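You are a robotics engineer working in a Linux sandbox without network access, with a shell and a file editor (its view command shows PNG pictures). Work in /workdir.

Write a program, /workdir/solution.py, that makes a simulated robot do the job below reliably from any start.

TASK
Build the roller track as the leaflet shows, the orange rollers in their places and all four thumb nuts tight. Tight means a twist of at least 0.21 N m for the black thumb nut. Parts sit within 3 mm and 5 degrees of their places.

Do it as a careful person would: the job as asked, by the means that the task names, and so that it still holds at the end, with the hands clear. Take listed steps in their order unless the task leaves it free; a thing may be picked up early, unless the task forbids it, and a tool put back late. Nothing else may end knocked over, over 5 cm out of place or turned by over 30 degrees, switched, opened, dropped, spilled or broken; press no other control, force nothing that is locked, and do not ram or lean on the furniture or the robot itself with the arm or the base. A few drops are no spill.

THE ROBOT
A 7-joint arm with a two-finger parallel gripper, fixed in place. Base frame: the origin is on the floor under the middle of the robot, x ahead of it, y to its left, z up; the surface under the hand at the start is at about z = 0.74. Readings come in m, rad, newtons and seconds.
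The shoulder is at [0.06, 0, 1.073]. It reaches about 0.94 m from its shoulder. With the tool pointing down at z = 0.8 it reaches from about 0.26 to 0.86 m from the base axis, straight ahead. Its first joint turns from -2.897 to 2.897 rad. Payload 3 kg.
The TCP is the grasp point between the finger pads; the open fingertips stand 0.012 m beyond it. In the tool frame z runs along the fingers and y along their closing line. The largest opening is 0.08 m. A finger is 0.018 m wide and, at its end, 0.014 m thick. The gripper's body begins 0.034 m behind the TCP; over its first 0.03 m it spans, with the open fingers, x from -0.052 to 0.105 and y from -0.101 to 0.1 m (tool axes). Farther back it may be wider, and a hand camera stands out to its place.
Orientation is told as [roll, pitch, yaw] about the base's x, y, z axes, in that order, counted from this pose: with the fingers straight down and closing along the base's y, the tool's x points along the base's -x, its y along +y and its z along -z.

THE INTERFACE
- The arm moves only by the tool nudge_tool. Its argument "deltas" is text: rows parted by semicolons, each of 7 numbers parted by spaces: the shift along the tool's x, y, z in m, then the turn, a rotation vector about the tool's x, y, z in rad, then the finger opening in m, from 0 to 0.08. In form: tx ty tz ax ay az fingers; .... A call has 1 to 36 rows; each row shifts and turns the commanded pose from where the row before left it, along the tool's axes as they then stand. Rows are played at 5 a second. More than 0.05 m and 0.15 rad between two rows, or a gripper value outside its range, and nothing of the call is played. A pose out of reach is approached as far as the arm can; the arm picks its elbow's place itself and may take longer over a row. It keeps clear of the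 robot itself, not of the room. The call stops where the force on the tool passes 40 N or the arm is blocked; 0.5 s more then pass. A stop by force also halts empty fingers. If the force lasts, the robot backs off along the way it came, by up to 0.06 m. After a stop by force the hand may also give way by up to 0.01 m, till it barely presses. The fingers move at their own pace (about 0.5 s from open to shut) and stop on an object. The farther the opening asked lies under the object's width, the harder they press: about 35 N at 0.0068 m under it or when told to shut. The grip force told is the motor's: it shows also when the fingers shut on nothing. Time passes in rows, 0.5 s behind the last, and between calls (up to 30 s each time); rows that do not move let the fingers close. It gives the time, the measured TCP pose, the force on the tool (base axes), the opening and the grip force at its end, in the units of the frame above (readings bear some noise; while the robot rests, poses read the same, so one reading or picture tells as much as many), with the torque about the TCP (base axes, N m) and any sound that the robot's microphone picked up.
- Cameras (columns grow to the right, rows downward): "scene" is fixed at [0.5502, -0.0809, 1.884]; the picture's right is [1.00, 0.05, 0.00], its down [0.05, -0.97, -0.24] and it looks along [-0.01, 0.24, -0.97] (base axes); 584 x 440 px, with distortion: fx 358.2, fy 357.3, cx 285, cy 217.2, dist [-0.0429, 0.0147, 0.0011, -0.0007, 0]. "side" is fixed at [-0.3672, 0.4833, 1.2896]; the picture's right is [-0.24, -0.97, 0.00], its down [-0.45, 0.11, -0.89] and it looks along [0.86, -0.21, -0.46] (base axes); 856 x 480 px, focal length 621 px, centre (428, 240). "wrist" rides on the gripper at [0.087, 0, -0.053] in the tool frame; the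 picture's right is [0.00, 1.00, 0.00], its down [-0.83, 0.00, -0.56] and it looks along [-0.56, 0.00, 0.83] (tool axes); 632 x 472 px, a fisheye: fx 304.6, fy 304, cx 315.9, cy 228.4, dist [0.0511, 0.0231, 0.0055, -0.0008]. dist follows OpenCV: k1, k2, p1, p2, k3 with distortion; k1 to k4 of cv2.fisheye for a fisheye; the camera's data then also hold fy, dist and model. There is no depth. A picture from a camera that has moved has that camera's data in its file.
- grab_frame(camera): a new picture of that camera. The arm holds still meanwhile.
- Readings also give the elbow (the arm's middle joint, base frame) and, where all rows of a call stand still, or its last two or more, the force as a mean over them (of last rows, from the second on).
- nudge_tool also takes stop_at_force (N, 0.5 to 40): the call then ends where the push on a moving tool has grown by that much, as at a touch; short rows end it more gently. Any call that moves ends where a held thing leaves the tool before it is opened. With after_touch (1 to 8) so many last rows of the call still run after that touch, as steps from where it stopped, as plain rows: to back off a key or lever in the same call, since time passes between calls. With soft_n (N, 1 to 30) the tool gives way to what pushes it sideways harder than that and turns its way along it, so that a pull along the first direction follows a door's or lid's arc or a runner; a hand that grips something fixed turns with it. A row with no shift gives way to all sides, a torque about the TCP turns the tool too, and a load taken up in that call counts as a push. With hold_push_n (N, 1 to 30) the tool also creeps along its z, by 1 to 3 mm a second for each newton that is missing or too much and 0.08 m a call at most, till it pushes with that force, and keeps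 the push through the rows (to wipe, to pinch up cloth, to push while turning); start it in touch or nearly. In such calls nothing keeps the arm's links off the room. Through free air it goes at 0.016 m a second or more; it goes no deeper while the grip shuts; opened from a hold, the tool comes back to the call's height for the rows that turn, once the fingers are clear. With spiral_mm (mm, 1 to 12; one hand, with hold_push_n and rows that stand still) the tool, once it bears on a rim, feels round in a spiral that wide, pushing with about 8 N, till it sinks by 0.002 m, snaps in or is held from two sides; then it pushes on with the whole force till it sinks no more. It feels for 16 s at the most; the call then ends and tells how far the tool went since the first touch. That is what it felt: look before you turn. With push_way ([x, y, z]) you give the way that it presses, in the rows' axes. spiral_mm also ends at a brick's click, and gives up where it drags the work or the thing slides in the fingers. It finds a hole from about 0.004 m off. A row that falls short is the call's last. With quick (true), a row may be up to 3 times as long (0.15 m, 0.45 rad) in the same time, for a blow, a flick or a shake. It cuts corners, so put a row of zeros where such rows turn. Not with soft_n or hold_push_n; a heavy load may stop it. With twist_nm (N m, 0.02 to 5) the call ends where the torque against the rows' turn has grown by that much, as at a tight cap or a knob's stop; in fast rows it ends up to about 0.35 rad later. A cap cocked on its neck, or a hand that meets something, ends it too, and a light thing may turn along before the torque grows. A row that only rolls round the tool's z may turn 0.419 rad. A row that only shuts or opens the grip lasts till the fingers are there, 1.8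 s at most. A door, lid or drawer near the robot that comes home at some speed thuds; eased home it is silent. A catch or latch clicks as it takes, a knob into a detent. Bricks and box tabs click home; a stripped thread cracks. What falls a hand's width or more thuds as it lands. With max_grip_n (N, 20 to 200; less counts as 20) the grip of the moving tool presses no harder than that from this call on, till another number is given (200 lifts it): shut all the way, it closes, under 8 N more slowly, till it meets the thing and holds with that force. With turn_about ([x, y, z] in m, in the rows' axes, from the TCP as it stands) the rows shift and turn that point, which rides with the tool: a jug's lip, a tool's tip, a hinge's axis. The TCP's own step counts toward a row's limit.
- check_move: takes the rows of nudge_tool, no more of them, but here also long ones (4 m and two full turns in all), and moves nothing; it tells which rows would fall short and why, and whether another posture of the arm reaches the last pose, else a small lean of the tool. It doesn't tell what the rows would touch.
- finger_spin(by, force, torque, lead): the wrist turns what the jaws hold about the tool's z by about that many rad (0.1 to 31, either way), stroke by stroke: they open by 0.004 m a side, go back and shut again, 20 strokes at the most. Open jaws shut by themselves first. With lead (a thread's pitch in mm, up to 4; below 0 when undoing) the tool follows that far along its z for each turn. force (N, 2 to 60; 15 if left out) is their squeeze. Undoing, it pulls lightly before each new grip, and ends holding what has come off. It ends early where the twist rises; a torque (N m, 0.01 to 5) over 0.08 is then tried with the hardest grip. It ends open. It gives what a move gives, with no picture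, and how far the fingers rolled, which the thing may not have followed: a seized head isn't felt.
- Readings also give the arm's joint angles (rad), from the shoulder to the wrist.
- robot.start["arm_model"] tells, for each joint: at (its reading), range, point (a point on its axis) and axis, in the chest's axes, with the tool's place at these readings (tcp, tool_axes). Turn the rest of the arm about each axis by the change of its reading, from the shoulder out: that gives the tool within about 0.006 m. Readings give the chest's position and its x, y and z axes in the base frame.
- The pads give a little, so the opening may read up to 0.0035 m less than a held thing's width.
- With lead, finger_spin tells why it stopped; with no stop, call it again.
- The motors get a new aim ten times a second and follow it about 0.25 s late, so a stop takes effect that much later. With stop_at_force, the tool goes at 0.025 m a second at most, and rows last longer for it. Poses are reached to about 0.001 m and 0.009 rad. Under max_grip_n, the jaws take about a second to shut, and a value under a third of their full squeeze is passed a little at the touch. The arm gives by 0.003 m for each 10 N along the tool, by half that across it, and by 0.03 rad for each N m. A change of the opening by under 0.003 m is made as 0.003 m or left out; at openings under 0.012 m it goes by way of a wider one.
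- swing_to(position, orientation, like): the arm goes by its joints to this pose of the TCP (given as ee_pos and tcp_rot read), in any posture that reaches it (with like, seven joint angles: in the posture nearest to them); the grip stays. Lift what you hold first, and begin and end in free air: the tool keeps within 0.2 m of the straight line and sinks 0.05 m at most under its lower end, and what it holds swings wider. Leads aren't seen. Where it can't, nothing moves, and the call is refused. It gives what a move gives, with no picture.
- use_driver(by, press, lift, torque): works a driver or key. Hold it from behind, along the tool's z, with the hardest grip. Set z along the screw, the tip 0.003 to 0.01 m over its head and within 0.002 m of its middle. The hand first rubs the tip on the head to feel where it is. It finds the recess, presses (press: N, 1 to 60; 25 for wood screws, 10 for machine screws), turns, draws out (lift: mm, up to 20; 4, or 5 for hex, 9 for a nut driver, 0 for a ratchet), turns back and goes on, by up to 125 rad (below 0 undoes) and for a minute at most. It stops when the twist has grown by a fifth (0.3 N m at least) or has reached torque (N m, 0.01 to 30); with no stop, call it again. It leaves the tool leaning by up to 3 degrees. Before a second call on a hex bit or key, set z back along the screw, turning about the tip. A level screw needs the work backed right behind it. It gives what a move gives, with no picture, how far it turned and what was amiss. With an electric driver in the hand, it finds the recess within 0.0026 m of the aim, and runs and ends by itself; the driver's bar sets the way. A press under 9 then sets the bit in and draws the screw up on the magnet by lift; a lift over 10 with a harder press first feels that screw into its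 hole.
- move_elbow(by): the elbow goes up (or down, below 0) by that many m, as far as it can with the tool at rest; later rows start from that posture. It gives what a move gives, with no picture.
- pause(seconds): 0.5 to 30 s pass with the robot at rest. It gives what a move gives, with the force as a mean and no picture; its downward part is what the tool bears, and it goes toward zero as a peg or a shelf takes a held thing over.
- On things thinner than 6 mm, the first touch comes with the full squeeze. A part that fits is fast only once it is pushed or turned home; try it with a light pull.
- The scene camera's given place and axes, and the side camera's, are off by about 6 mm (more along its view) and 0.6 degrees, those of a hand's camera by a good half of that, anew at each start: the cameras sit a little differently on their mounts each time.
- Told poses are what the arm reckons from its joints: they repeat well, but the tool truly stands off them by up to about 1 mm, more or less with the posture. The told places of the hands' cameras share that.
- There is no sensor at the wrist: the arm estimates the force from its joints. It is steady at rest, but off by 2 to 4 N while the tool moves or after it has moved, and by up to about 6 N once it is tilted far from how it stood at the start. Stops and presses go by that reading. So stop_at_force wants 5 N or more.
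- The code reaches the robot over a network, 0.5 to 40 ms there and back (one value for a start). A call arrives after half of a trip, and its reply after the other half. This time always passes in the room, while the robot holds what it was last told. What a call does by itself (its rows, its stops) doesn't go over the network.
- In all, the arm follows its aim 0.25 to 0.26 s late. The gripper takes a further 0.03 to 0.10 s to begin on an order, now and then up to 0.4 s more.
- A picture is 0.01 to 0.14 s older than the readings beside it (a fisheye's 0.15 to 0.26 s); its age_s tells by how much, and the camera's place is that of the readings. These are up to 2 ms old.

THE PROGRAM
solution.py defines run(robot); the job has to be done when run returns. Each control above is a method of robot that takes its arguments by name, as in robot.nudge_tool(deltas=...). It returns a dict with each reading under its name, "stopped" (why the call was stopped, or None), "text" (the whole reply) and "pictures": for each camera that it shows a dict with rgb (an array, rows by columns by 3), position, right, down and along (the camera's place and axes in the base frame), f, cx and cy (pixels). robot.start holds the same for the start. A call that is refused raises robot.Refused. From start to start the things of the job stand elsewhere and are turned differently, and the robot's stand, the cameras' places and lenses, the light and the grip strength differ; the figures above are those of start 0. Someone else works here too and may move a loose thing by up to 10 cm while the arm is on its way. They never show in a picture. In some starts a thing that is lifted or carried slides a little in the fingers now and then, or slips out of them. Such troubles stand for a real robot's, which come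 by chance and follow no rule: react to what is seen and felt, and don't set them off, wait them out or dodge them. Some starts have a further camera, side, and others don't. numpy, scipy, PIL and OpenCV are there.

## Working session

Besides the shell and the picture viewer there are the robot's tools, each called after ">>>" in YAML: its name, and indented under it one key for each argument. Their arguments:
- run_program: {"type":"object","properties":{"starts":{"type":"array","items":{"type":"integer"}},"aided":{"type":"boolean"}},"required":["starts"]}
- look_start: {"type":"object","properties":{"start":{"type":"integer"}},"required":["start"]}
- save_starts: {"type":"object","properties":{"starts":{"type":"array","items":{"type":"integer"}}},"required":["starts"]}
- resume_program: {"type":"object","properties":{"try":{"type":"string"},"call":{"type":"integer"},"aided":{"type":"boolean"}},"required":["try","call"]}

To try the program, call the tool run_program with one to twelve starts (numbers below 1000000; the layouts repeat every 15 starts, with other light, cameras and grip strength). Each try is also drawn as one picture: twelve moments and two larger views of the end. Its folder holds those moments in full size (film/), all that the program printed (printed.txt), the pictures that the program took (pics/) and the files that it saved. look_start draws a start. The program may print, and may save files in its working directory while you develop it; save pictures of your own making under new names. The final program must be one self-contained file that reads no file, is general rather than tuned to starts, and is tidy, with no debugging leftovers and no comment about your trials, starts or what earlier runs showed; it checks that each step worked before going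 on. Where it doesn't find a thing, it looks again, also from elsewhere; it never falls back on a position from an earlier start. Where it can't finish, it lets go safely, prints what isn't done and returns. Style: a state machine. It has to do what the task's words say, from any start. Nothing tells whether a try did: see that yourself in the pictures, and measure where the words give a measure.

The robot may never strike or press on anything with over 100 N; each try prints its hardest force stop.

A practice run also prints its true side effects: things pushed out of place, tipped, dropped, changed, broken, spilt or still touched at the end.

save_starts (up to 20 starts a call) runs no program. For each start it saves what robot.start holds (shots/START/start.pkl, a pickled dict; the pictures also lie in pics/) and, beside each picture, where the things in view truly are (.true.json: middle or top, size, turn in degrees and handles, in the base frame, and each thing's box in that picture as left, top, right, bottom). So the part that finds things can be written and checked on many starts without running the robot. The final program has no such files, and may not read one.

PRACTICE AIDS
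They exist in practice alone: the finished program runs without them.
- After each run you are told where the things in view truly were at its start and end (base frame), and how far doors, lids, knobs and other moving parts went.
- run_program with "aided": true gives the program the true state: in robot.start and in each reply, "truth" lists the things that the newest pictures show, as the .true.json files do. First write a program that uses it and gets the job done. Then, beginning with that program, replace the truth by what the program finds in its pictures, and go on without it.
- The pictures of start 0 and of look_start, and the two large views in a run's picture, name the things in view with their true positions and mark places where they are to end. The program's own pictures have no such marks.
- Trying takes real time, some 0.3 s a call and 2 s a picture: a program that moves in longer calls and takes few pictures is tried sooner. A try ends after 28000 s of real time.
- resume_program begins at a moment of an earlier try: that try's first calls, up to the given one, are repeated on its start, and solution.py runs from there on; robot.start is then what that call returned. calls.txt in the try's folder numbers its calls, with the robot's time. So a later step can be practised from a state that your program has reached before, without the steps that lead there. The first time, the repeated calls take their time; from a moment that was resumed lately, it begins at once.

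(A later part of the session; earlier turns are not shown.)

```bash
cd /workdir && cat src/f_kinds.py src/g_survey.py
```

```text
# ------------------------------------------------------------------ kinds of parts, and the leaflet's plan

# Shades: the ranges of red tint, blue tint and brightness, each against the table top.
GREY_SHADE = (-0.30, -0.06), (0.00, 0.32), (1.4, 9.0)
WHITE_SHADE = (-0.30, -0.05), (-0.02, 0.32), (1.8, 9.0)
BLACK_SHADE = (-0.30, -0.10), (0.08, 0.35), (0.2, 0.85)
ORANGE_SHADE = (0.28, 0.62), (-0.90, -0.20), (1.0, 4.0)
YELLOW_SHADE = (-0.06, 0.15), (-2.50, -0.50), (1.2, 6.0)
RED_SHADE = (0.62, 1.50), (-0.60, 0.10), (0.2, 1.5)
WOOD_SHADE = (-0.02, 0.15), (-0.35, -0.12), (1.4, 3.5)
PAPER_SHADE = (-0.25, -0.08), (-0.25, 0.20), (2.0, 9.0)
TABLE_SHADE = (-0.06, 0.15), (-0.15, 0.08), (0.35, 1.7)
SKIN_STEP = 0.0014


def bar_patches(length, width):
    """A bar, with other colours along its sides and past its ends."""
    return [(0, 0, length, width, 1), *[(0, s * (width / 2 + 0.008), length, 0.006, -0.35) for s in (-1, 1)],
            *[(s * (length / 2 + 0.012), 0, 0.018, width, -0.1) for s in (-1, 1)]]


def spot_patches(size):
    return [(0, 0, size, size, 1.25), (0, 0, 2.4 * size, 2.4 * size, -1.0)]


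def turns(axis, degrees):
    return np.array([pose(axes=turn(axis * angle * DEG)) for angle in degrees])


def combined(firsts, seconds):
    return (firsts[:, None] @ seconds).reshape(-1, 4, 4)


@dataclass
class Shape:
    outline: object
    half: tuple          # half its extent
    skin: np.ndarray
    twins: np.ndarray    # the turns that leave it as it is
    patches: list        # how it looks on a map
    support: float       # how high over the table its tray, rack or board holds its underside
    postures: tuple = (np.eye(4),)   # the ways in which it may lie
    spins: tuple = (0.0,)            # turns about its z at which its outline differs


@dataclass
class Grip:
    """How a part is held and put in."""
    width: float         # as the jaws read it
    opening: float       # of the fingers before and after
    level: float         # the height over the part's middle that the fingers aim at
    back: float          # how far the TCP stays behind that
    give: float          # how much higher it may be taken, if something is in the way
    tilts: tuple         # of the hand, in degrees
    offsets: tuple       # from the part's middle toward the camera
    mark: float          # the place along the part from which the camera can tell how it lies in the hand
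    entry: float         # how far over its seat it begins to go in
    drop: float          # from how far over its seat it may be left to slide home
    leans: tuple = (0,)  # by how many degrees it may lean sideways as it goes in


@dataclass(eq=False)
class Kind:
    name: str
    shade: tuple
    shape: Shape
    grip: Grip = None

    @property
    def small(self):
        return self.shape.half[0] < 0.02


def plate_shape(outline, half, support):
    return Shape(outline, half, Box(np.eye(4), np.array(half)).skin(SKIN_STEP), turns(Z, (0, 180)),
                 bar_patches(2 * half[0], 2 * half[1] - 0.002), support)


ALL_ROUND = turns(Z, range(0, 360, 15))
ROLLER_SHAPE = Shape(roller_outline, (0.103, 0.014, 0.014),
                     np.concatenate([cylinder_skin(X, 0.014, 0.089, SKIN_STEP), cylinder_skin(X, 0.004, 0.103, SKIN_STEP)]),
                     combined(turns(Z, (0, 180)), turns(X, range(-25, 26, 5))), bar_patches(0.17, 0.024), 0.012)
ROLLER_GRIP = Grip(0.0271, 0.032, 0.0, 0.003, 0.003, (-20, -10, 0, 8, 15), (0, 0.012, 0.025, 0.04, 0.06), 0.088, 0.010, 0.003)
NUT_SKIN = np.concatenate([cylinder_skin(Z, 0.0149, 0.0053, SKIN_STEP) + Z * 0.0037, cylinder_skin(Z, 0.007, 0.009, SKIN_STEP)])
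PLATE_TILTS = (-28, -20, -10, 0, 8, 15, 25)

GREY_ROLLER = Kind("grey roller", GREY_SHADE, ROLLER_SHAPE, ROLLER_GRIP)
ORANGE_ROLLER = Kind("orange roller", ORANGE_SHADE, ROLLER_SHAPE, ROLLER_GRIP)
END_STOP = Kind("end stop", RED_SHADE, plate_shape(stop_outline, (0.114, 0.004, 0.0375), 0.006),
                Grip(0.0079, 0.024, 0.025, 0.0, 0.004, PLATE_TILTS, (0, 0.015, 0.03, 0.045, 0.06, 0.075, 0.088, 0.098), 0.116, 0.028, 0.015))
KEEPER = Kind("keeper", GREY_SHADE, plate_shape(keeper_outline, (0.145, 0.011, 0.003), 0.014),
              Grip(0.0215, 0.032, 0.0, 0.006, 0.005, PLATE_TILTS, (0, 0.022, 0.033, 0.044), 0.117, 0.054, 0.042, (0, -4, 4, -7, 7)))
RAIL = Kind("rail", YELLOW_SHADE, plate_shape(rail_outline, (0.145, 0.011, 0.006), 0.014),
            Grip(0.0215, 0.034, 0.0, 0.008, 0.003, PLATE_TILTS, (0, 0.015, 0.03, 0.045, 0.06, 0.085), 0.117, 0.026, 0.014, (0, -3, 3, -6, 6)))
SPACER = Kind("spacer", WHITE_SHADE,
              Shape(spacer_outline, (0.009, 0.009, 0.011), cylinder_skin(Z, 0.009, 0.011, SKIN_STEP),
                    combined(turns(X, (0, 180)), ALL_ROUND), spot_patches(0.017), 0.008,
                    (np.eye(4), *combined(turns(Z, range(0, 180, 23)), turns(Y, [90])))),
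              Grip(0.017, 0.030, 0.0, 0.005, 0.009, (-60, -50, -20, -15, -8, 0, 10, 20, 30, 70), (0,), 0.0, 0.048, 0.036))
NUT = Kind("thumb nut", BLACK_SHADE,
           Shape(nut_outline, (0.014, 0.014, 0.009), NUT_SKIN, ALL_ROUND,
                 spot_patches(0.024), 0.008, (np.eye(4), *combined(turns(Z, range(0, 360, 30)), turns(Y, [38]))),
                 (0.0, -15 * DEG, 15 * DEG)),
           Grip(0.028, 0.040, 0.0035, 0.003, 0.006, (-40, -30, -20, -15, -8, 0, 10, 20, 30, 40), (0,), 0.0, 0.0067, 0.001))
BOARD = Kind("peg board", WOOD_SHADE, plate_shape(board_outline, (0.182, 0.022, 0.004), 0.0))
PEGS = np.concatenate([cylinder_skin(Z, 0.0035, 0.0045, SKIN_STEP) + [x, 0, 0.0085] for x in 0.048 * np.arange(-3.5, 4)])

SHELVES = [pose([-0.031, y, 0.011]) for y in (-0.03, 0.03)]   # where keepers can wait, on top of the rollers

THREAD_PITCH = 0.00125
THREAD_LENGTH = 0.0073   # a nut slips onto its stud as far as this over where it is tight


@dataclass(eq=False)
class Part:
    kind: Kind
    pose: np.ndarray
    is_seat: bool = False    # it stands for the place where such a part is to go

    def at(self, carrier):
        return Part(self.kind, carrier @ self.pose, self.is_seat)

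    @property
    def box(self):
        return Box(self.pose, np.array(self.kind.shape.half))

    @property
    def solid(self):
        """The box that hides what lies behind the part."""
        return Box(self.pose, self.box.half - (0.014 * X if self.kind.shape is ROLLER_SHAPE else 0))

    @property
    def skin(self):
        return apply(self.pose, self.kind.shape.skin)

    @property
    def ends(self):
        """The points at which it goes into its seat."""
        return apply(self.pose, np.outer([0] if self.kind.small else [-0.1, 0.1], X))


def leaflet_steps():
    """The leaflet's steps in their order, each as the seats that it fills, in the frame's axes."""
    def on_bars(kind, height):
        return [Part(kind, pose([-0.009, y, height]), True) for y in (-0.103, 0.103)]

    def on_studs(kind, height):
        return [Part(kind, pose(stud + Z * height), True) for stud in STUDS]

    rollers = [Part(ORANGE_ROLLER if k in (4, 6) else GREY_ROLLER, flat_pose([x, 0, -0.006], np.pi / 2), True)
               for k, x in enumerate(NOTCHES)]
    return [rollers, [Part(END_STOP, flat_pose([SLOT, 0, 0.0095], np.pi / 2), True)], on_bars(KEEPER, 0.003),
            on_studs(SPACER, 0.017), on_bars(RAIL, 0.034), on_studs(NUT, 0.049 + THREAD_LENGTH)]



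# ------------------------------------------------------------------ finding things

def likeness(shade, table):
    """A function that tells, from 0 to 1, how well colours fit a shade."""
    def feature(colours):
        (red, blue), (table_red, table_blue) = tints(colours), tints(table)
        values = red - table_red, blue - table_blue, colours[..., 1] / table[1]
        result = np.float32(1)
        for value, (low, high), soft in zip(values, shade, (0.05, 0.07, 0.25 * shade[2][0])):
            result = result * ramp(value, low - soft, low) * ramp(-value, -high - soft, -high)
        return result
    return feature


def nearest_views(views, place, count):
    seeing = [view for view in views if view.sees(place[None])[0]]
    return sorted(seeing, key=lambda view: np.linalg.norm(view.eye - place))[:count]


def refit(views, part, spread, steps=None):
    """Fits a part near its pose, starting from there and from the best of some steps away."""
    shape = part.kind.shape
    starts = [np.zeros(6)] + ([] if steps is None else [search_pose(views[:3], shape.outline, part.pose, steps)])
    spread = np.r_[spread[:5], 0.5 * (len(shape.spins) > 1) if part.kind.small else spread[5]]
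    best = max((fit_pose(views, shape.outline, part.pose, spread, (4, 2.5, 1.5, 1.5), start + np.r_[0, 0, 0, Z * spin])
                for start in starts for spin in shape.spins), key=Fit.quality)
    if part.kind.small:
        best.pose[:3, :3] = turn_between(part.pose[:3, 2], best.pose[:3, 2]) @ part.pose[:3, :3]
    return best


def at_rest(part):
    """The part, set level on the table or on its support, if it nearly lies so. Otherwise the very same part."""
    up = part.pose[:3, 2]
    on_side = part.kind is SPACER and abs(up[2]) < 0.25
    goal = unit(up * [1, 1, 0]) if on_side else Z * np.sign(up[2])
    level = Part(part.kind, pose(part.pose[:3, 3], turn_between(up, goal) @ part.pose[:3, :3]))
    fall = min(level.skin[:, 2].min() - TABLE - np.array([0, part.kind.shape.support]), key=abs)
    if abs(fall) < 0.003 and (on_side or abs(up[2]) > np.cos((9 if part.kind.small else 1.5) * DEG)):
        return Part(part.kind, raised(level.pose, -fall))
    return part


class Survey:
    """Pictures of the table from several places, and what can be found in them."""

    def __init__(self, views, middle, table):
        self.views = views
        self.table = table
        self.chart = Map(middle, 0.75, 0.003)
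        bare = cv2.erode((self.shown(TABLE_SHADE, TABLE) > 0.7).astype(np.uint8), np.ones((3, 3)))
        patches = cv2.findContours(bare, cv2.RETR_EXTERNAL, cv2.CHAIN_APPROX_SIMPLE)[0]
        hull = cv2.convexHull(np.concatenate([patch for patch in patches if cv2.contourArea(patch) > 200]))
        self.top = cv2.dilate(cv2.fillConvexPoly(np.zeros(bare.shape, np.float32), hull, 1), np.ones((3, 3)))
        self.top *= np.linalg.norm(self.chart.grid - SHOULDER[:2], axis=-1) < 0.95

    def shown(self, shade, height):
        return self.chart.blend(self.views, height, likeness(shade, self.table))

    def leave_out(self, boxes):
        self.views = [view.without(boxes) for view in self.views]

    def fit(self, kind, rough):
        """The best fit of a thing near a place where its shade shows."""
        views = nearest_views(self.views, rough[:3, 3], 5)
        if kind.small:
            steps = step_grid(x=(0.004, 0.002), y=(0.004, 0.002), z=(0.004, 0.004))
            spread = [0.006, 0.006, 0.006, 0.15, 0.15, 0]
        else:
            steps = step_grid(x=(0.009, 0.003), y=(0.009, 0.003), z=(0.015, 0.005), yaw=(1.5 * DEG, 1.5 * DEG))
            spread = [0.01, 0.01, 0.015, 0.01, 0.05, 0.05]
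        fits = []
        for posture in kind.shape.postures if len(views) > 1 else ():
            fits.append(refit(views, Part(kind, rough @ posture), spread, steps))
            if fits[-1].quality() > 0.9:
                break
        return max(fits, key=Fit.quality, default=None)

    def find(self, kind, count, lift=0.0):
        """Up to count things of a kind that lie about this much higher than usual."""
        height = TABLE + kind.shape.support * (0.4 if kind.small else 1) + kind.shape.half[2] + lift
        feature = self.shown(kind.shade, height + 0.6 * kind.shape.half[2])
        spots = self.chart.matches(feature, kind.shape.patches, height, 0.3, 0.015, count + 4,
                                   [0.0] if kind.small else HALF_TURN, self.top)
        found = []
        for _, rough in spots:
            fit = self.fit(kind, rough) if len(found) < count else None
            if fit and fit.quality() > 0.68 and all(gap(fit.pose[:3, 3], part.pose[:3, 3]) > 0.015 for part in found):
                found.append(at_rest(Part(kind, fit.pose)))
        return found

    def find_leaflet(self, frame):
        """The box that holds the leaflet, which leans behind the frame, or None."""
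        away = frame[:3, 1] * np.sign(frame[:3, 1] @ (frame[:3, 3] - SHOULDER))
        patches = [(0, 0.02, 0.42, 0.03, 1), (0, -0.01, 0.42, 0.016, -0.7), *[(x, 0.02, 0.03, 0.03, -0.15) for x in (-0.23, 0.23)]]
        yaws = np.arctan2(-away[0], away[1]) + np.arange(-44, 45, 2) * DEG
        for _, rough in self.chart.matches(self.shown(PAPER_SHADE, TABLE + 0.005), patches, TABLE, 0.4, 0.1, 3, yaws, self.top):
            fit = fit_pose(self.views, leaflet_outline, rough @ turns(X, [-30])[0], [0.02, 0.02, 0.01, 0.1, 0.001, 0.05],
                           (14, 10, 6, 4, 2, 1.5))
            if fit.share() > 0.4:
                return Box.spanning((-0.212, 0.212), (-0.001, 0.26), (-0.008, 0.31)).at(fit.pose)
        return None

    def find_wood(self):
        """The cells that show the tray or the rack."""
        wood = (self.shown(WOOD_SHADE, TABLE + 0.012) * self.top > 0.5).astype(np.uint8)
        wood = cv2.morphologyEx(cv2.morphologyEx(wood, cv2.MORPH_OPEN, np.ones((2, 2))), cv2.MORPH_CLOSE, np.ones((13, 13)))
        return self.chart.points(TABLE)[wood > 0]
```

```bash
cd /workdir && cat src/h_plan.py src/i_measure.py; cat devrun.py; cat mk.sh lg.sh ex/u1.py; cat rv.py
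```

```text
# ------------------------------------------------------------------ choosing how to take and to put each part

# Margins round the fingers, from tight to roomy, each with what it costs to have no more than that.
MARGINS = ((-0.003, 14.0), (0.0, 6.0), (0.002, 2.0), (0.005, 0.0))
WRIST_RANGE = (-1.85, 3.45)
LEAST_REACH = 0.006
TRAVEL_FLOOR = TABLE + 0.125


@cache
def hand_skin(opening, margin):
    """Points on the hand, in the tool's axes, with a margin round it."""
    fingers = [Box.spanning((-0.009 - margin, 0.009 + margin), (0, 0.014), (-0.034, FINGERTIP)).skin(0.003)]
    fingers[0][:, 1] += opening / 2 + margin + np.interp(fingers[0][:, 2], (-0.023, -0.006), (0.012, 0))
    fingers.append(fingers[0] * [1, -1, 1])
    body = [box.grown(margin + 0.003).skin(0.008 if box.half[2] < 0.03 else 0.03) for box in HAND_BODY + HAND_FITTINGS]
    return np.concatenate(fingers + body).astype(np.float32)


class Relief:
    """The height of whatever stands on the table, millimetre by millimetre, round a place."""
    SIZE = 600

    def __init__(self, middle, points):
        self.corner = (middle[:2] - self.SIZE / 2000).astype(np.float32)
        self.heights = np.full((self.SIZE, self.SIZE), TABLE, np.float32)
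        cells = np.rint((points[:, :2] - self.corner) * 1000).astype(int)
        inside = ((cells > 0) & (cells < self.SIZE - 1)).all(1)
        np.maximum.at(self.heights, tuple(cells[inside].T), points[inside, 2].astype(np.float32))
        self.heights = cv2.morphologyEx(self.heights, cv2.MORPH_CLOSE, np.ones((3, 3)))

    def overlap(self, tools, skin):
        """How far each of the tool's poses would have to rise for these points of the hand to be clear."""
        depths = []
        for tool in tools.astype(np.float32):
            x, y, z = tool[:3, :3] @ skin.T + tool[:3, 3:]
            cells = [np.clip((values - start) * 1000 + 0.5, 0, self.SIZE - 1).astype(int) for values, start in zip((x, y), self.corner)]
            depths.append((self.heights[tuple(cells)] - z).max())
        return np.maximum(np.array(depths) + 0.0015, 0)


def awkwardness(tools):
    """A cost for each pose of the tool, infinite where the arm can't take it."""
    slant = np.arccos(np.clip(-tools[..., 2, 2], -1, 1))
    reach, twist = reach_left(tools), wrist_turn(tools)
    cramp = 0.27 - np.linalg.norm(wrist_of(tools)[..., :2], axis=-1)
    possible = (reach > LEAST_REACH) & (cramp < 0.06) & (twist > WRIST_RANGE[0]) & (twist < WRIST_RANGE[1]) & (slant < 72 * DEG)
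    cost = (slant / (20 * DEG)) ** 2 + (np.maximum(0.025 - reach, 0) / 0.008) ** 2 + (np.maximum(cramp, 0) / 0.025) ** 2
    return np.where(possible, cost + (tools[..., 2, 1] / 0.1) ** 2 + 0.1 * (twist - 0.4) ** 2, np.inf)


def rate(tools, relief, opening, give):
    """The cost of each pose of the tool among the things round it, and how far it is best raised, by give at most."""
    base = awkwardness(tools)
    costs, rises, needed = np.full(len(tools), np.inf), np.zeros(len(tools)), np.where(np.isfinite(base), 0, np.inf)
    for margin, penalty in MARGINS:
        open_ = needed <= give
        needed[open_] = np.maximum(needed[open_], relief.overlap(tools[open_], hand_skin(opening, margin)))
        total = np.where(needed <= give, base + penalty + 4 * needed / give, np.inf)
        costs, rises = np.minimum(total, costs), np.where(total < costs, needed, rises)
    return costs, rises


@cache
def holds_of(kind):
    """The poses of the tool in a part's own axes in which it can be held, and a cost for each."""
    grip, holds, costs = kind.grip, [], []
    for tilt, offset in product(grip.tilts, grip.offsets):
        axes = hand_axes(0, tilt * DEG)
        hold = pose([-offset, 0, grip.level] - grip.back * axes[:, 2], axes)
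        if min(box.at(hold).distance(kind.shape.skin).min() for box in HAND_BODY + HAND_FITTINGS) > 0.005:
            _, down, along = apply(inverse(hold @ CAMERA_IN_HAND), [-grip.mark, 0, kind.shape.half[2]])
            holds.append(hold)
            costs.append((offset / 0.04) ** 2 + 8 * (np.arctan2(-down, along) > 37 * DEG))
    return np.array(holds), np.array(costs)


@dataclass
class Plan:
    """One part's way into its seat."""
    part: Part
    seat: Part           # in the frame's axes
    twin: np.ndarray     # the turn of the part that the hold is counted from
    goal: np.ndarray     # the twin of the seat that it is put into, in the frame's axes
    hold: np.ndarray     # the tool's pose in the part's axes
    short: float         # how far over its seat it is let go

    @property
    def kind(self):
        return self.part.kind

    @property
    def lying(self):
        return self.part.pose @ self.twin

    @property
    def grasp(self):
        return self.lying @ self.hold


class Bench:
    """What is known of the things on the table."""

    def __init__(self, frame):
        self.frame = frame
        self.steps = leaflet_steps()
        self.filled = []
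        self.loose = []
        self.boards = []
        self.leaflet = None
        self.wood = np.zeros((0, 3))
        self.shunned = []    # poses of the tool that have failed

    def free_seats(self):
        """The seats that the step at hand has yet to fill."""
        left = ([seat for seat in step if seat not in self.filled] for step in self.steps)
        return next((seats for seats in left if seats), [])

    def missing(self, kind):
        return sum(seat.kind is kind and seat not in self.filled for step in self.steps for seat in step)

    def fitted(self):
        """The parts that are in their seats."""
        return [Part(seat.kind, self.frame @ raised(seat.pose, -THREAD_LENGTH * (seat.kind is NUT))) for seat in self.filled]

    def frame_boxes(self):
        return [box.at(self.frame) for box in BARS + STUD_BOXES + CROSS_BARS]

    def fixed_points(self):
        points = [box.skin(SKIN_STEP) for box in self.frame_boxes()] + [part.skin for part in self.fitted() + self.boards]
        points += [apply(board.pose, PEGS) for board in self.boards]
        if self.leaflet:
            skin = self.leaflet.skin(0.002)
            points.append(skin[apply(inverse(self.leaflet.pose), skin)[:, 1] < -0.1])
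        return np.concatenate(points)

    def relief(self, fixed, thing):
        """The relief round a part or a seat, without the part itself. Small parts beside the tray or the rack keep off their rims."""
        place = thing.pose[:3, 3]
        beside = thing.kind.small and np.linalg.norm(self.wood[:, :2] - place[:2], axis=1).min(initial=1) > 0.006
        wood = self.wood + Z * (0.033 if beside else 0.006)
        return Relief(place, np.concatenate([fixed, wood, *[part.skin for part in self.loose if part is not thing]]))

    def best_twins(self, fixed, thing, holds):
        """For each hold of a part or in a seat: the least cost, the twin that has it, and how far the tool is raised."""
        grip = thing.kind.grip
        give, leans = (grip.drop, grip.leans) if thing.is_seat else (grip.give, (0,))
        twins = combined(turns(X, leans), thing.kind.shape.twins)
        tools = thing.pose @ combined(twins, holds)
        costs, rises = rate(tools, self.relief(fixed, thing), grip.opening, give)
        costs += np.repeat(np.abs(leans), len(costs) // len(leans))
        for failed in self.shunned:
            costs += 15 * (np.linalg.norm(tools - failed, axis=(1, 2)) < 0.3) * (np.linalg.norm((tools - failed)[:, :, 3], axis=1) < 0.015)
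        costs, rises = costs.reshape(len(twins), -1), rises.reshape(len(twins), -1)
        return costs.min(0), twins[costs.argmin(0)], rises[costs.argmin(0), np.arange(len(holds))]

    def best_plan(self, parts, seats):
        """Shares the parts out among the seats, and gives the easiest of these moves, or None."""
        fixed = self.fixed_points()
        takes = [self.best_twins(fixed, part, holds_of(part.kind)[0]) for part in parts]
        puts = [self.best_twins(fixed, seat.at(self.frame), holds_of(seat.kind)[0]) for seat in seats]
        costs, picks = np.full((len(parts), len(seats)), 1000.0), {}
        for (i, part), (k, seat) in product(enumerate(parts), enumerate(seats)):
            if part.kind is seat.kind:
                totals = takes[i][0] + puts[k][0] + holds_of(part.kind)[1]
                costs[i, k], picks[i, k] = min(totals.min(), 1000), totals.argmin()
        pairs = [pair for pair in zip(*linear_sum_assignment(costs)) if costs[pair] < 1000]
        if not pairs:
            return None
        i, k = min(pairs, key=lambda pair: costs[pair])
        part, seat, (_, twins, rises), (_, goals, shorts), h = parts[i], seats[k], takes[i], puts[k], picks[i, k]
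        lying, rise = part.pose @ twins[h], rises[h] if seat.is_seat else max(rises[h], shorts[h])
        hold = shifted(holds_of(part.kind)[0][h], rise * lying[2, :3])
        return Plan(part, seat, twins[h], seat.pose @ goals[h], hold, max(shorts[h] - rise, 0))

    def choose(self):
        """The next move. A keeper that the end stop would put out of the hand's reach is first laid on the rollers."""
        seats = self.free_seats()
        if seats[0].kind is END_STOP:
            later = np.concatenate([self.fixed_points(), seats[0].at(self.frame).skin])
            shut_in = [part for part in self.loose if part.kind is KEEPER and gap(part.pose[:3, 3], self.frame[:3, 3]) > 0.1
                       and (self.best_twins(later, part, holds_of(KEEPER)[0])[0] + holds_of(KEEPER)[1]).min() > 6]
            shelves = [Part(KEEPER, shelf) for shelf in SHELVES
                       if all(gap((self.frame @ shelf)[:3, 3], part.pose[:3, 3]) > 0.045 for part in self.loose)]
            plan = shut_in and self.best_plan(shut_in, shelves)
            if plan:
                return plan
        return self.best_plan([part for part in self.loose if any(seat.kind is part.kind for seat in seats)], seats)

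    def stroke(self, seat):
        """The hand's tilt, and its yaws at the start and at the end, for the longest stroke that a nut has room for."""
        nut = Part(NUT, self.frame @ raised(seat.pose, -THREAD_LENGTH))
        relief, best = self.relief(self.fixed_points(), nut), None
        yaws = bearing(pose(nut.pose[:3, 3])) + np.arange(WRIST_RANGE[0], WRIST_RANGE[1], 0.1)
        for tilt in np.array([0, -10, 10, -18, 18, -25, 25]) * DEG:
            tools = np.array([nut_tool(nut.pose[:3, 3], yaw, tilt) for yaw in yaws])
            free = np.isfinite(awkwardness(tools)) & (relief.overlap(tools, hand_skin(NUT.grip.opening, 0.002)) < 0.001)
            for first, end in np.flatnonzero(np.diff(np.r_[0, free, 0])).reshape(-1, 2):
                worth = min(end - first, 40) * (1 - abs(tilt))
                if end - first > 4 and (best is None or worth > best[0]):
                    best = worth, tilt, yaws[min(end - 1, first + 42)], yaws[first]
        return best and best[1:]

    def route(self, start, goal, skin):
        """Waypoints that carry these points of the tool over everything on the table and past the leaflet."""
        def nearer(tool, by):
            return shifted(tool, -by * heading(bearing(tool)))

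        ends = aloft(start, skin), aloft(goal, skin)
        for pull in (0, 0.04, 0.08, 0.12, 0.16):
            spare = [np.clip(np.linalg.norm(wrist_of(end)[:2]) - 0.4, 0, pull) for end in ends]
            way = [nearer(end, by) for end, by in zip(ends, spare)]
            between_ = steps_to(*way)[:-1]
            room = min([self.leaflet.distance(apply(tool, skin)).min() for tool in between_ if self.leaflet], default=1)
            if room > 0.02 and all(reach_left(tool) > 0.003 for tool in between_):
                break
        return [ends[0], *way, ends[1], goal]


def aloft(tool, skin):
    """The tool's pose, raised till these points of it are over everything that lies on the table."""
    return raised(tool, max(TRAVEL_FLOOR - apply(tool, skin)[:, 2].min(), 0))


def way_out(tool):
    """The steepest way up that keeps the open fingers off the thing between them."""
    return unit(Z - tool[2, 1] * tool[:3, 1])


def nut_tool(middle, yaw, tilt):
    """The tool's pose for turning a nut."""
    axes = hand_axes(yaw, tilt)
    return pose(middle + Z * 0.005 - 0.003 * axes[:, 2], axes)


# ------------------------------------------------------------------ measuring with the wrist camera

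# Places for the camera: along the frame and out from it, the height over the table, and the turn in degrees.
SURVEY_SPOTS = [*[(along, -0.18, 0.36, 0) for along in (0.38, 0.19, 0, -0.19, -0.38)], (-0.36, -0.04, 0.34, 0),
                (-0.15, -0.03, 0.28, 90), (0, -0.12, 0.26, 0), (0.15, -0.03, 0.28, -90), (0.36, -0.04, 0.34, 0)]
LONG_STEPS = step_grid(x=(0.009, 0.003), y=(0.008, 0.002), yaw=(3 * DEG, 1.5 * DEG))
SMALL_STEPS = step_grid(x=(0.008, 0.002), y=(0.008, 0.002), z=(0.002, 0.002))


def viewpoint(eye, yaw):
    """The tool's pose that brings the camera to a place, or as near to it as the arm goes."""
    axes = hand_axes(yaw, 12 * DEG)
    tool = pose(eye - axes @ CAMERA_IN_HAND[:3, 3], axes)
    while reach_left(tool) < 0.015:
        tool = shifted(tool, -0.01 * heading(bearing(tool)))
    while gap(tool[:3, 3], SHOULDER) < 0.3:
        tool = shifted(tool, 0.01 * heading(bearing(tool)))
    return tool


def survey_poses(frame, start, number):
    """A round of viewpoints that begins on the side of start. Each round differs from the one before."""
    out = frame[:3, 1] * np.sign(frame[:3, 1] @ (frame[:3, 3] - SHOULDER))
    side = np.sign((start[:3, 3] - frame[:3, 3]) @ np.cross(Z, out) + 1e-9)
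    along = side * np.cross(Z, out)
    middle = frame[:3, 3] - Z * FRAME_HEIGHT + 0.05 * np.sin(2.4 * number) * along + 0.03 * np.sin(4.1 * number) * (out + Z)
    return [viewpoint(middle + a * along + b * out + height * Z, np.arctan2(out[1], out[0]) + side * angle * DEG)
            for a, b, height, angle in SURVEY_SPOTS]


def level_frame(frame):
    return flat_pose([*frame[:2, 3], TABLE + FRAME_HEIGHT], yaw_of(frame))


def table_colour(views, frame):
    """The colour of the table top, where it shows between the bars of the empty frame."""
    points = apply(frame, list(product((-0.07, -0.03, 0.01, 0.05), (-0.05, 0, 0.05), [-FRAME_HEIGHT])))
    return np.median(np.concatenate([view.colours(view.project(points)[None])[0][view.sees(points)] for view in views]), 0)


def take_stock(bench, survey):
    """Finds the things round the frame, and the parts that are still to go in."""
    survey.leave_out([box.grown(0.002) for box in bench.frame_boxes() + [part.box for part in bench.fitted()]])
    bench.leaflet = survey.find_leaflet(bench.frame) or bench.leaflet
    survey.leave_out([bench.leaflet] if bench.leaflet else [])
    bench.boards = survey.find(BOARD, 1)
    bench.wood = survey.find_wood()
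    for board in bench.boards:
        bench.wood = bench.wood[board.box.distance(bench.wood) > 0.008]
    bench.loose = []
    for kind in (END_STOP, RAIL, ORANGE_ROLLER, KEEPER, GREY_ROLLER, SPACER, NUT):
        found = survey.find(kind, bench.missing(kind))
        survey.leave_out([part.box for part in found])
        bench.loose += found


def track_outline(seats, eye):
    """The edges of the frame, of its studs, and of the parts in these seats."""
    edges = [frame_outline(eye)]
    edges += [Edges.flanks(eye - stud, Z, (0.001, 0.05), 0.004, 16, ANY, STUD_EDGE).at(pose(stud)) for stud in STUDS]
    edges += [seat.kind.shape.outline(apply(inverse(seat.pose), eye)).at(seat.pose) for seat in seats]
    owners = np.repeat(np.arange(len(edges)), [len(some.points) for some in edges])
    edges = Edges.joined(edges)
    edges.group = np.where(owners > len(STUDS), PART_EDGE, edges.group)
    solids = [(0, bar) for bar in BARS] + list(enumerate(STUD_BOXES + [seat.solid for seat in seats], 1))
    return edges.only(~np.any([box.blocks(eye, edges.points) & (owners != owner) for owner, box in solids], 0))


def fit_frame(views, frame, seats):
    """The pose of the frame with parts in these seats, or None if it isn't near where it was."""
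    fit = fit_pose(views, partial(track_outline, seats), frame, [0.002, 0.002, 0.0004, 0.001, 0.001, 0.008])
    return level_frame(fit.pose) if fit.share() > 0.55 else None


def fit_lying(views, part):
    """The part as these pictures show it, or None if it isn't near where it was."""
    if part.kind.small:
        fit = refit(views, part, [0.005, 0.005, 0.0005, 0.05, 0.05, 0], SMALL_STEPS)
    else:
        fit = refit(views, part, [0.005, 0.005, 0.003, 0.005, 0.01, 0.03], LONG_STEPS)
    found = Part(part.kind, fit.pose)
    resting = at_rest(found)
    if resting is not found:
        level = abs(resting.pose[2, :3])
        found.pose = refit(views, resting, np.r_[0.002 * (1 - level), 0.02 * level]).pose
    return found if fit.quality() > 0.5 else None


def fit_held(view, held, lifted):
    """The part between the pads, in the tool's axes, or None. Once lifted, it may have slid or swung there."""
    part, closing = held.at(view.tool), view.tool[:3, 1]
    if part.kind.small:
        fit = refit([view], part, [0.002, 0.0007, 0.002, 0.005, 0.02, 0], step_grid(x=(0.003, 0.0015), z=(0.006, 0.0015)))
        # One picture hardly tells how far off so small a thing is, so the step is taken the likeliest way.
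        step, across = fit.pose[:3, 3] - part.pose[:3, 3], unit(np.cross(closing, part.pose[:3, 3] - view.eye))
        way = across * np.square([0.3, 0.3, 1] if lifted else [1, 1, 0.3])
        fit.pose[:3, 3] = part.pose[:3, 3] + closing * (step @ closing) + way * (step @ across) / (way @ across)
    else:
        fit = refit([view], part, [0.003, 0.0007, 0.0001, 0.001, 0.001, 0.002])
        steps = step_grid(x=(0.012, 0.003), z=(0.008, 0.002), pitch=(16 * DEG, 2 * DEG))
        pivot = inverse(held.pose)[:3, 3]
        steps[:, :3] += pivot - Rotation.from_rotvec(steps[:, 3:]).apply(pivot)
        slid = refit([view], part, [0.005, 0.0007, 0.005, 0.001, 0.05, 0.002], steps)
        fit = slid if slid.quality() > fit.quality() + 0.1 else fit
    return Part(part.kind, inverse(view.tool) @ fit.pose) if fit.quality() > 0.5 else None


def fit_seated(views, seat):
    """The part that lies in or near a seat, or None."""
    spread = [0.002, 0.002, 0.003, 0.05, 0.05, 0] if seat.kind.small else [0.002, 0.002, 0.004, 0.005, 0.04, 0.015]
    fit = refit(views, seat, spread, step_grid(x=(0.002, 0.002), y=(0.002, 0.002), z=(0.012, 0.002)))
    return Part(seat.kind, fit.pose) if fit.quality() > 0.5 else None

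# ---- development wrapper
import builtins as _b, pickle as _pk, time as _tm, traceback as _tb
np.set_printoptions(suppress=True, linewidth=200, precision=4)
_log = open('log.txt', 'w')
def print(*a, **k):
    _b.print(*a, **k, file=_log); _log.flush()
_D = dict(pics=0, calls=0, t=0, notes=[], snaps=[])
def note(*a):
    print('!!', *a); _D['notes'].append(' '.join(map(str, a)))
class Logged:
    def __init__(s, robot):
        s._r = robot; s.start = robot.start; s.Refused = robot.Refused; s.truth = robot.start.get('truth')
    def __getattr__(s, name):
        f = getattr(s._r, name)
        def g(**k):
            _D['calls'] += 1; n = _D['calls']
            o = f(**k)
            if o.get('truth'): s.truth = o['truth']
            kk = ' '.join(f'{a}={b}' for a, b in k.items() if a != 'deltas')
            if name == 'grab_frame': _D['pics'] += 1; print(f'   #{n} grab {_D["pics"]}')
            elif 'ee_pos' in o:
                _D['t'] = o['time_s']
                print(f'   #{n}', name.replace('nudge_tool', ''), len(k.get('deltas', '').split(';')), kk, 't', o['time_s'], o['ee_pos'], o['tcp_rot'], 'F', o['force'], 'T', o['wrist_torque'], 'w', o['width'], o['grasp_force'], 'STOP' if o['stopped'] else '')
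                extra = [l for l in o['text'].split('\n') if l and not l.startswith(('time_s', 'ee_pos', 'tcp_rot', 'force:', 'wrist_torque', 'width', 'grasp_force', 'joint', 'elbow', 'chest', 'truth', 'mean force'))]
                if extra: print('      |', ' | '.join(extra)[:400])
            else: print(f'   #{n} {name}', o['text'][:500])
            return o
        return g
def _diff(a, b):
    d = inverse(a) @ b
    return '[%s mm; %s deg]' % (' '.join('%.1f' % v for v in d[:3, 3] * 1e3), ' '.join('%.1f' % v for v in turn_of(d[:3, :3]) / DEG))
def _spy(name):
    f = globals()[name]
    def g(views, thing, *a, **k):
        _D['fits'] = []
        out = f(views, thing, *a, **k); fits = _D['fits']; fit = max(fits, key=Fit.quality)
        ref = getattr(thing, 'pose', thing); vs = views if isinstance(views, list) else [views]
        res = fit.pose if out is None else getattr(out, 'pose', out)
        if name == 'fit_held': ref = vs[0].tool @ ref; res = res if out is None else vs[0].tool @ res
        print('  ', name, f'@{_D["pics"]}', 'OK' if out is not None else 'FAIL', 'q', *['%.2f' % x.quality() for x in fits], 'n', *[f'{(fit.groups == k).sum()}:{fit.share(k):.1f}' for k in np.unique(fit.groups)], _diff(ref, res), *([_diff(ref, fits[-1].pose)] if name == 'fit_held' and len(fits) > 1 else []))
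        _D['snaps'].append(dict(fn=name, pic=_D['pics'], call=_D['calls'], kind=getattr(getattr(thing, 'kind', None), 'name', 'frame'), guess=ref, fit=res, q=fit.quality(), ok=out is not None,
                                views=[dict(told=v.told, pose=v.pose, covers=[(b.pose, b.half) for b in v.covers], blockers=[(b.pose, b.half) for b in v.blockers]) for v in vs]))
        if out is None: _D['notes'].append(f'{name}-fail@{_D["pics"]}')
        return out
    globals()[name] = g
def _keep(name):
    f = globals()[name]
    def g(*a, **k):
        _D['depth'] = _D.get('depth', 0) + 1; out = f(*a, **k); _D['depth'] -= 1
        if not _D['depth']: _D.setdefault('fits', []).append(out)
        return out
    globals()[name] = g
for _n in ('fit_pose', 'refit'): _keep(_n)
for _n in ('fit_frame', 'fit_lying', 'fit_held', 'fit_seated'): _spy(_n)
_USUAL = dict(find_frame='SURVEY', survey='CHOOSE', choose='INSPECT FINISH', inspect='GRASP', grasp='CARRY', carry='ALIGN', align='INSERT', insert='RELEASE', release='CHECK', check='CHOOSE TIGHTEN', tighten='CHOOSE')
def _bench(b):
    seats = [s for st in b.steps for s in st]
    return dict(frame=b.frame, filled=[seats.index(s) for s in b.filled], loose=[(p.kind.name, p.pose) for p in b.loose], boards=[p.pose for p in b.boards],
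                leaflet=b.leaflet and (b.leaflet.pose, b.leaflet.half), wood=b.wood.astype(np.float32), shunned=list(b.shunned))
def _state(name):
    f = getattr(Builder, name)
    def g(s):
        t0 = _tm.process_time(); print('==', name.upper(), s.plan.kind.name if s.plan and name not in ('choose', 'survey') else '')
        out = f(s); b = s.bench
        if out is not None and out.name not in _USUAL.get(name, ''): note(f'{name}>{out.name}', s.plan.kind.name if s.plan else '', f'@{_D["pics"]}')
        if name == 'survey':
            print('   mount', _diff(np.eye(4), s.arm.mount), 'frame', b.frame[:3, 3], yaw_of(b.frame) / DEG, 'cpu %.0f' % (_tm.process_time() - t0))
            for p in b.loose: print('     ', p.kind.name, p.pose[:3, 3], 'yaw %.0f slant %.0f' % (yaw_of(p.pose) / DEG, np.arccos(min(1, p.pose[2, 2])) / DEG))
        if name in ('survey', 'choose'): _D['snaps'].append(dict(fn=name, pic=_D['pics'], call=_D['calls'], bench=_bench(b), mount=s.arm.mount, table=s.table))
        if name == 'choose' and out.name == 'INSPECT':
            p = s.plan; print('   plan', p.kind.name, 'from', p.lying[:3, 3], 'to', p.goal[:3, 3], 'offset %.0f tilt %.0f short %.0f' % (-p.hold[0, 3] * 1e3, np.arctan2(-p.hold[0, 2], -p.hold[2, 2]) / DEG, p.short * 1e3))
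            if _D.get('until') and _D['until'](s): raise KeyboardInterrupt
        return out
    setattr(Builder, name, g)
for _s in State: _state(_s.name.lower())
def run(robot):
    b = Builder(Logged(robot))
    try: b.run()
    except KeyboardInterrupt: note('until')
    except Exception: print(_tb.format_exc()); note('CRASH', _tb.format_exc()[-300:])
    _pk.dump(_D['snaps'], open('snaps.pkl', 'wb'))
    _b.print(f"filled {len(b.bench.filled)} tight {len(b.tight)} t {_D['t']} pics {_D['pics']} cpu {_tm.process_time():.0f};", '; '.join(_D['notes'])[:700])
#!/bin/bash
# development build: program + dev wrapper (+ extras)
cat src/[a-y]_*.py devrun.py "$@" > solution.py
#!/bin/bash
# lg.sh run : fits and states only
grep -v '^   #\|^      ' runs/$1/log.txt | cut -c1-${2:-200}
_D['until'] = lambda s: s.surveys > 3 or s.moves > 30
from dev import *
KN={k.name:k for k in (GREY_ROLLER,ORANGE_ROLLER,END_STOP,KEEPER,RAIL,SPACER,NUT,BOARD)}
class Run:
    def __init__(s,name):
        s.dir='/workdir/runs/'+name; s.snaps=pickle.load(open(s.dir+'/snaps.pkl','rb'))
        s.files=sorted(glob.glob(s.dir+'/pics/*wrist.png')); s.mount=next((x['mount'] for x in s.snaps if x['fn']=='survey'),np.eye(4))
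        s.off=1 if os.path.basename(s.files[0]).startswith('000') else 0
    def file(s,n): return s.files[n-1+s.off]
    def at(s,n,fn=None): return [x for x in s.snaps if x['pic']==n and (fn is None or x['fn']==fn)]
    def view(s,n,opening=0.08,snap=None):
        v=View(pic(s.file(n)),s.mount,opening)
        if snap:
            d=snap['views'][-1]; v.covers=[Box(*b) for b in d['covers']]; v.blockers=[Box(*b) for b in d['blockers']]
        return v
    def bench(s,n):
        x=[x for x in s.snaps if 'bench' in x and x['pic']<=n][-1]; d=x['bench']; b=Bench(d['frame']); seats=[q for st in b.steps for q in st]
        b.filled=[seats[i] for i in d['filled']]; b.loose=[Part(KN[k],p) for k,p in d['loose']]; b.boards=[Part(BOARD,p) for p in d['boards']]
        b.leaflet=d['leaflet'] and Box(*d['leaflet']); b.wood=d['wood'].astype(float); b.shunned=d['shunned']; return b
    def draw(s,n,scale=1,gain=1.5,marks=True):
        xs=[x for x in s.at(n) if 'fit' in x]
        im=cv2.resize(cv2.convertScaleAbs(cv2.imread(s.file(n)),alpha=gain),None,fx=scale,fy=scale,interpolation=cv2.INTER_CUBIC)
        for x in xs if marks else []:
            v=s.view(n,snap=x); o=partial(track_outline,s.bench(n).filled) if x['kind']=='frame' else KN[x['kind']].shape.outline
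            m=match_edges(v,o,x['fit'],1.5); px=v.project(apply(x['fit'],m.edges.points)); ok=(m.weights>0.2)&(abs(m.misses(v,x['fit']))<1.2)
            for p,k in zip(px,ok): cv2.circle(im,tuple(np.round(((p+.5)*scale-.5)*8).astype(int).tolist()),9,(0,255,0) if k else (0,0,255),-1,cv2.LINE_AA,3)
        cv2.putText(im,f'{s.dir[-11:]} {n} '+' '.join(x['fn'][4:]+'%.2f'%x['q'] for x in xs),(60,16),0,0.5,(0,255,255),1); return im
if __name__=='__main__':
    # rv.py cols scale run:pic,pic ...
    ims=[]
    for a in sys.argv[3:]:
        r,ps=a.split(':'); R=Run(r); ims+=[R.draw(abs(int(p)),float(sys.argv[2]),marks=int(p)>0) for p in ps.split(',')]
    mont(ims,int(sys.argv[1]),'v/rv.png')
```

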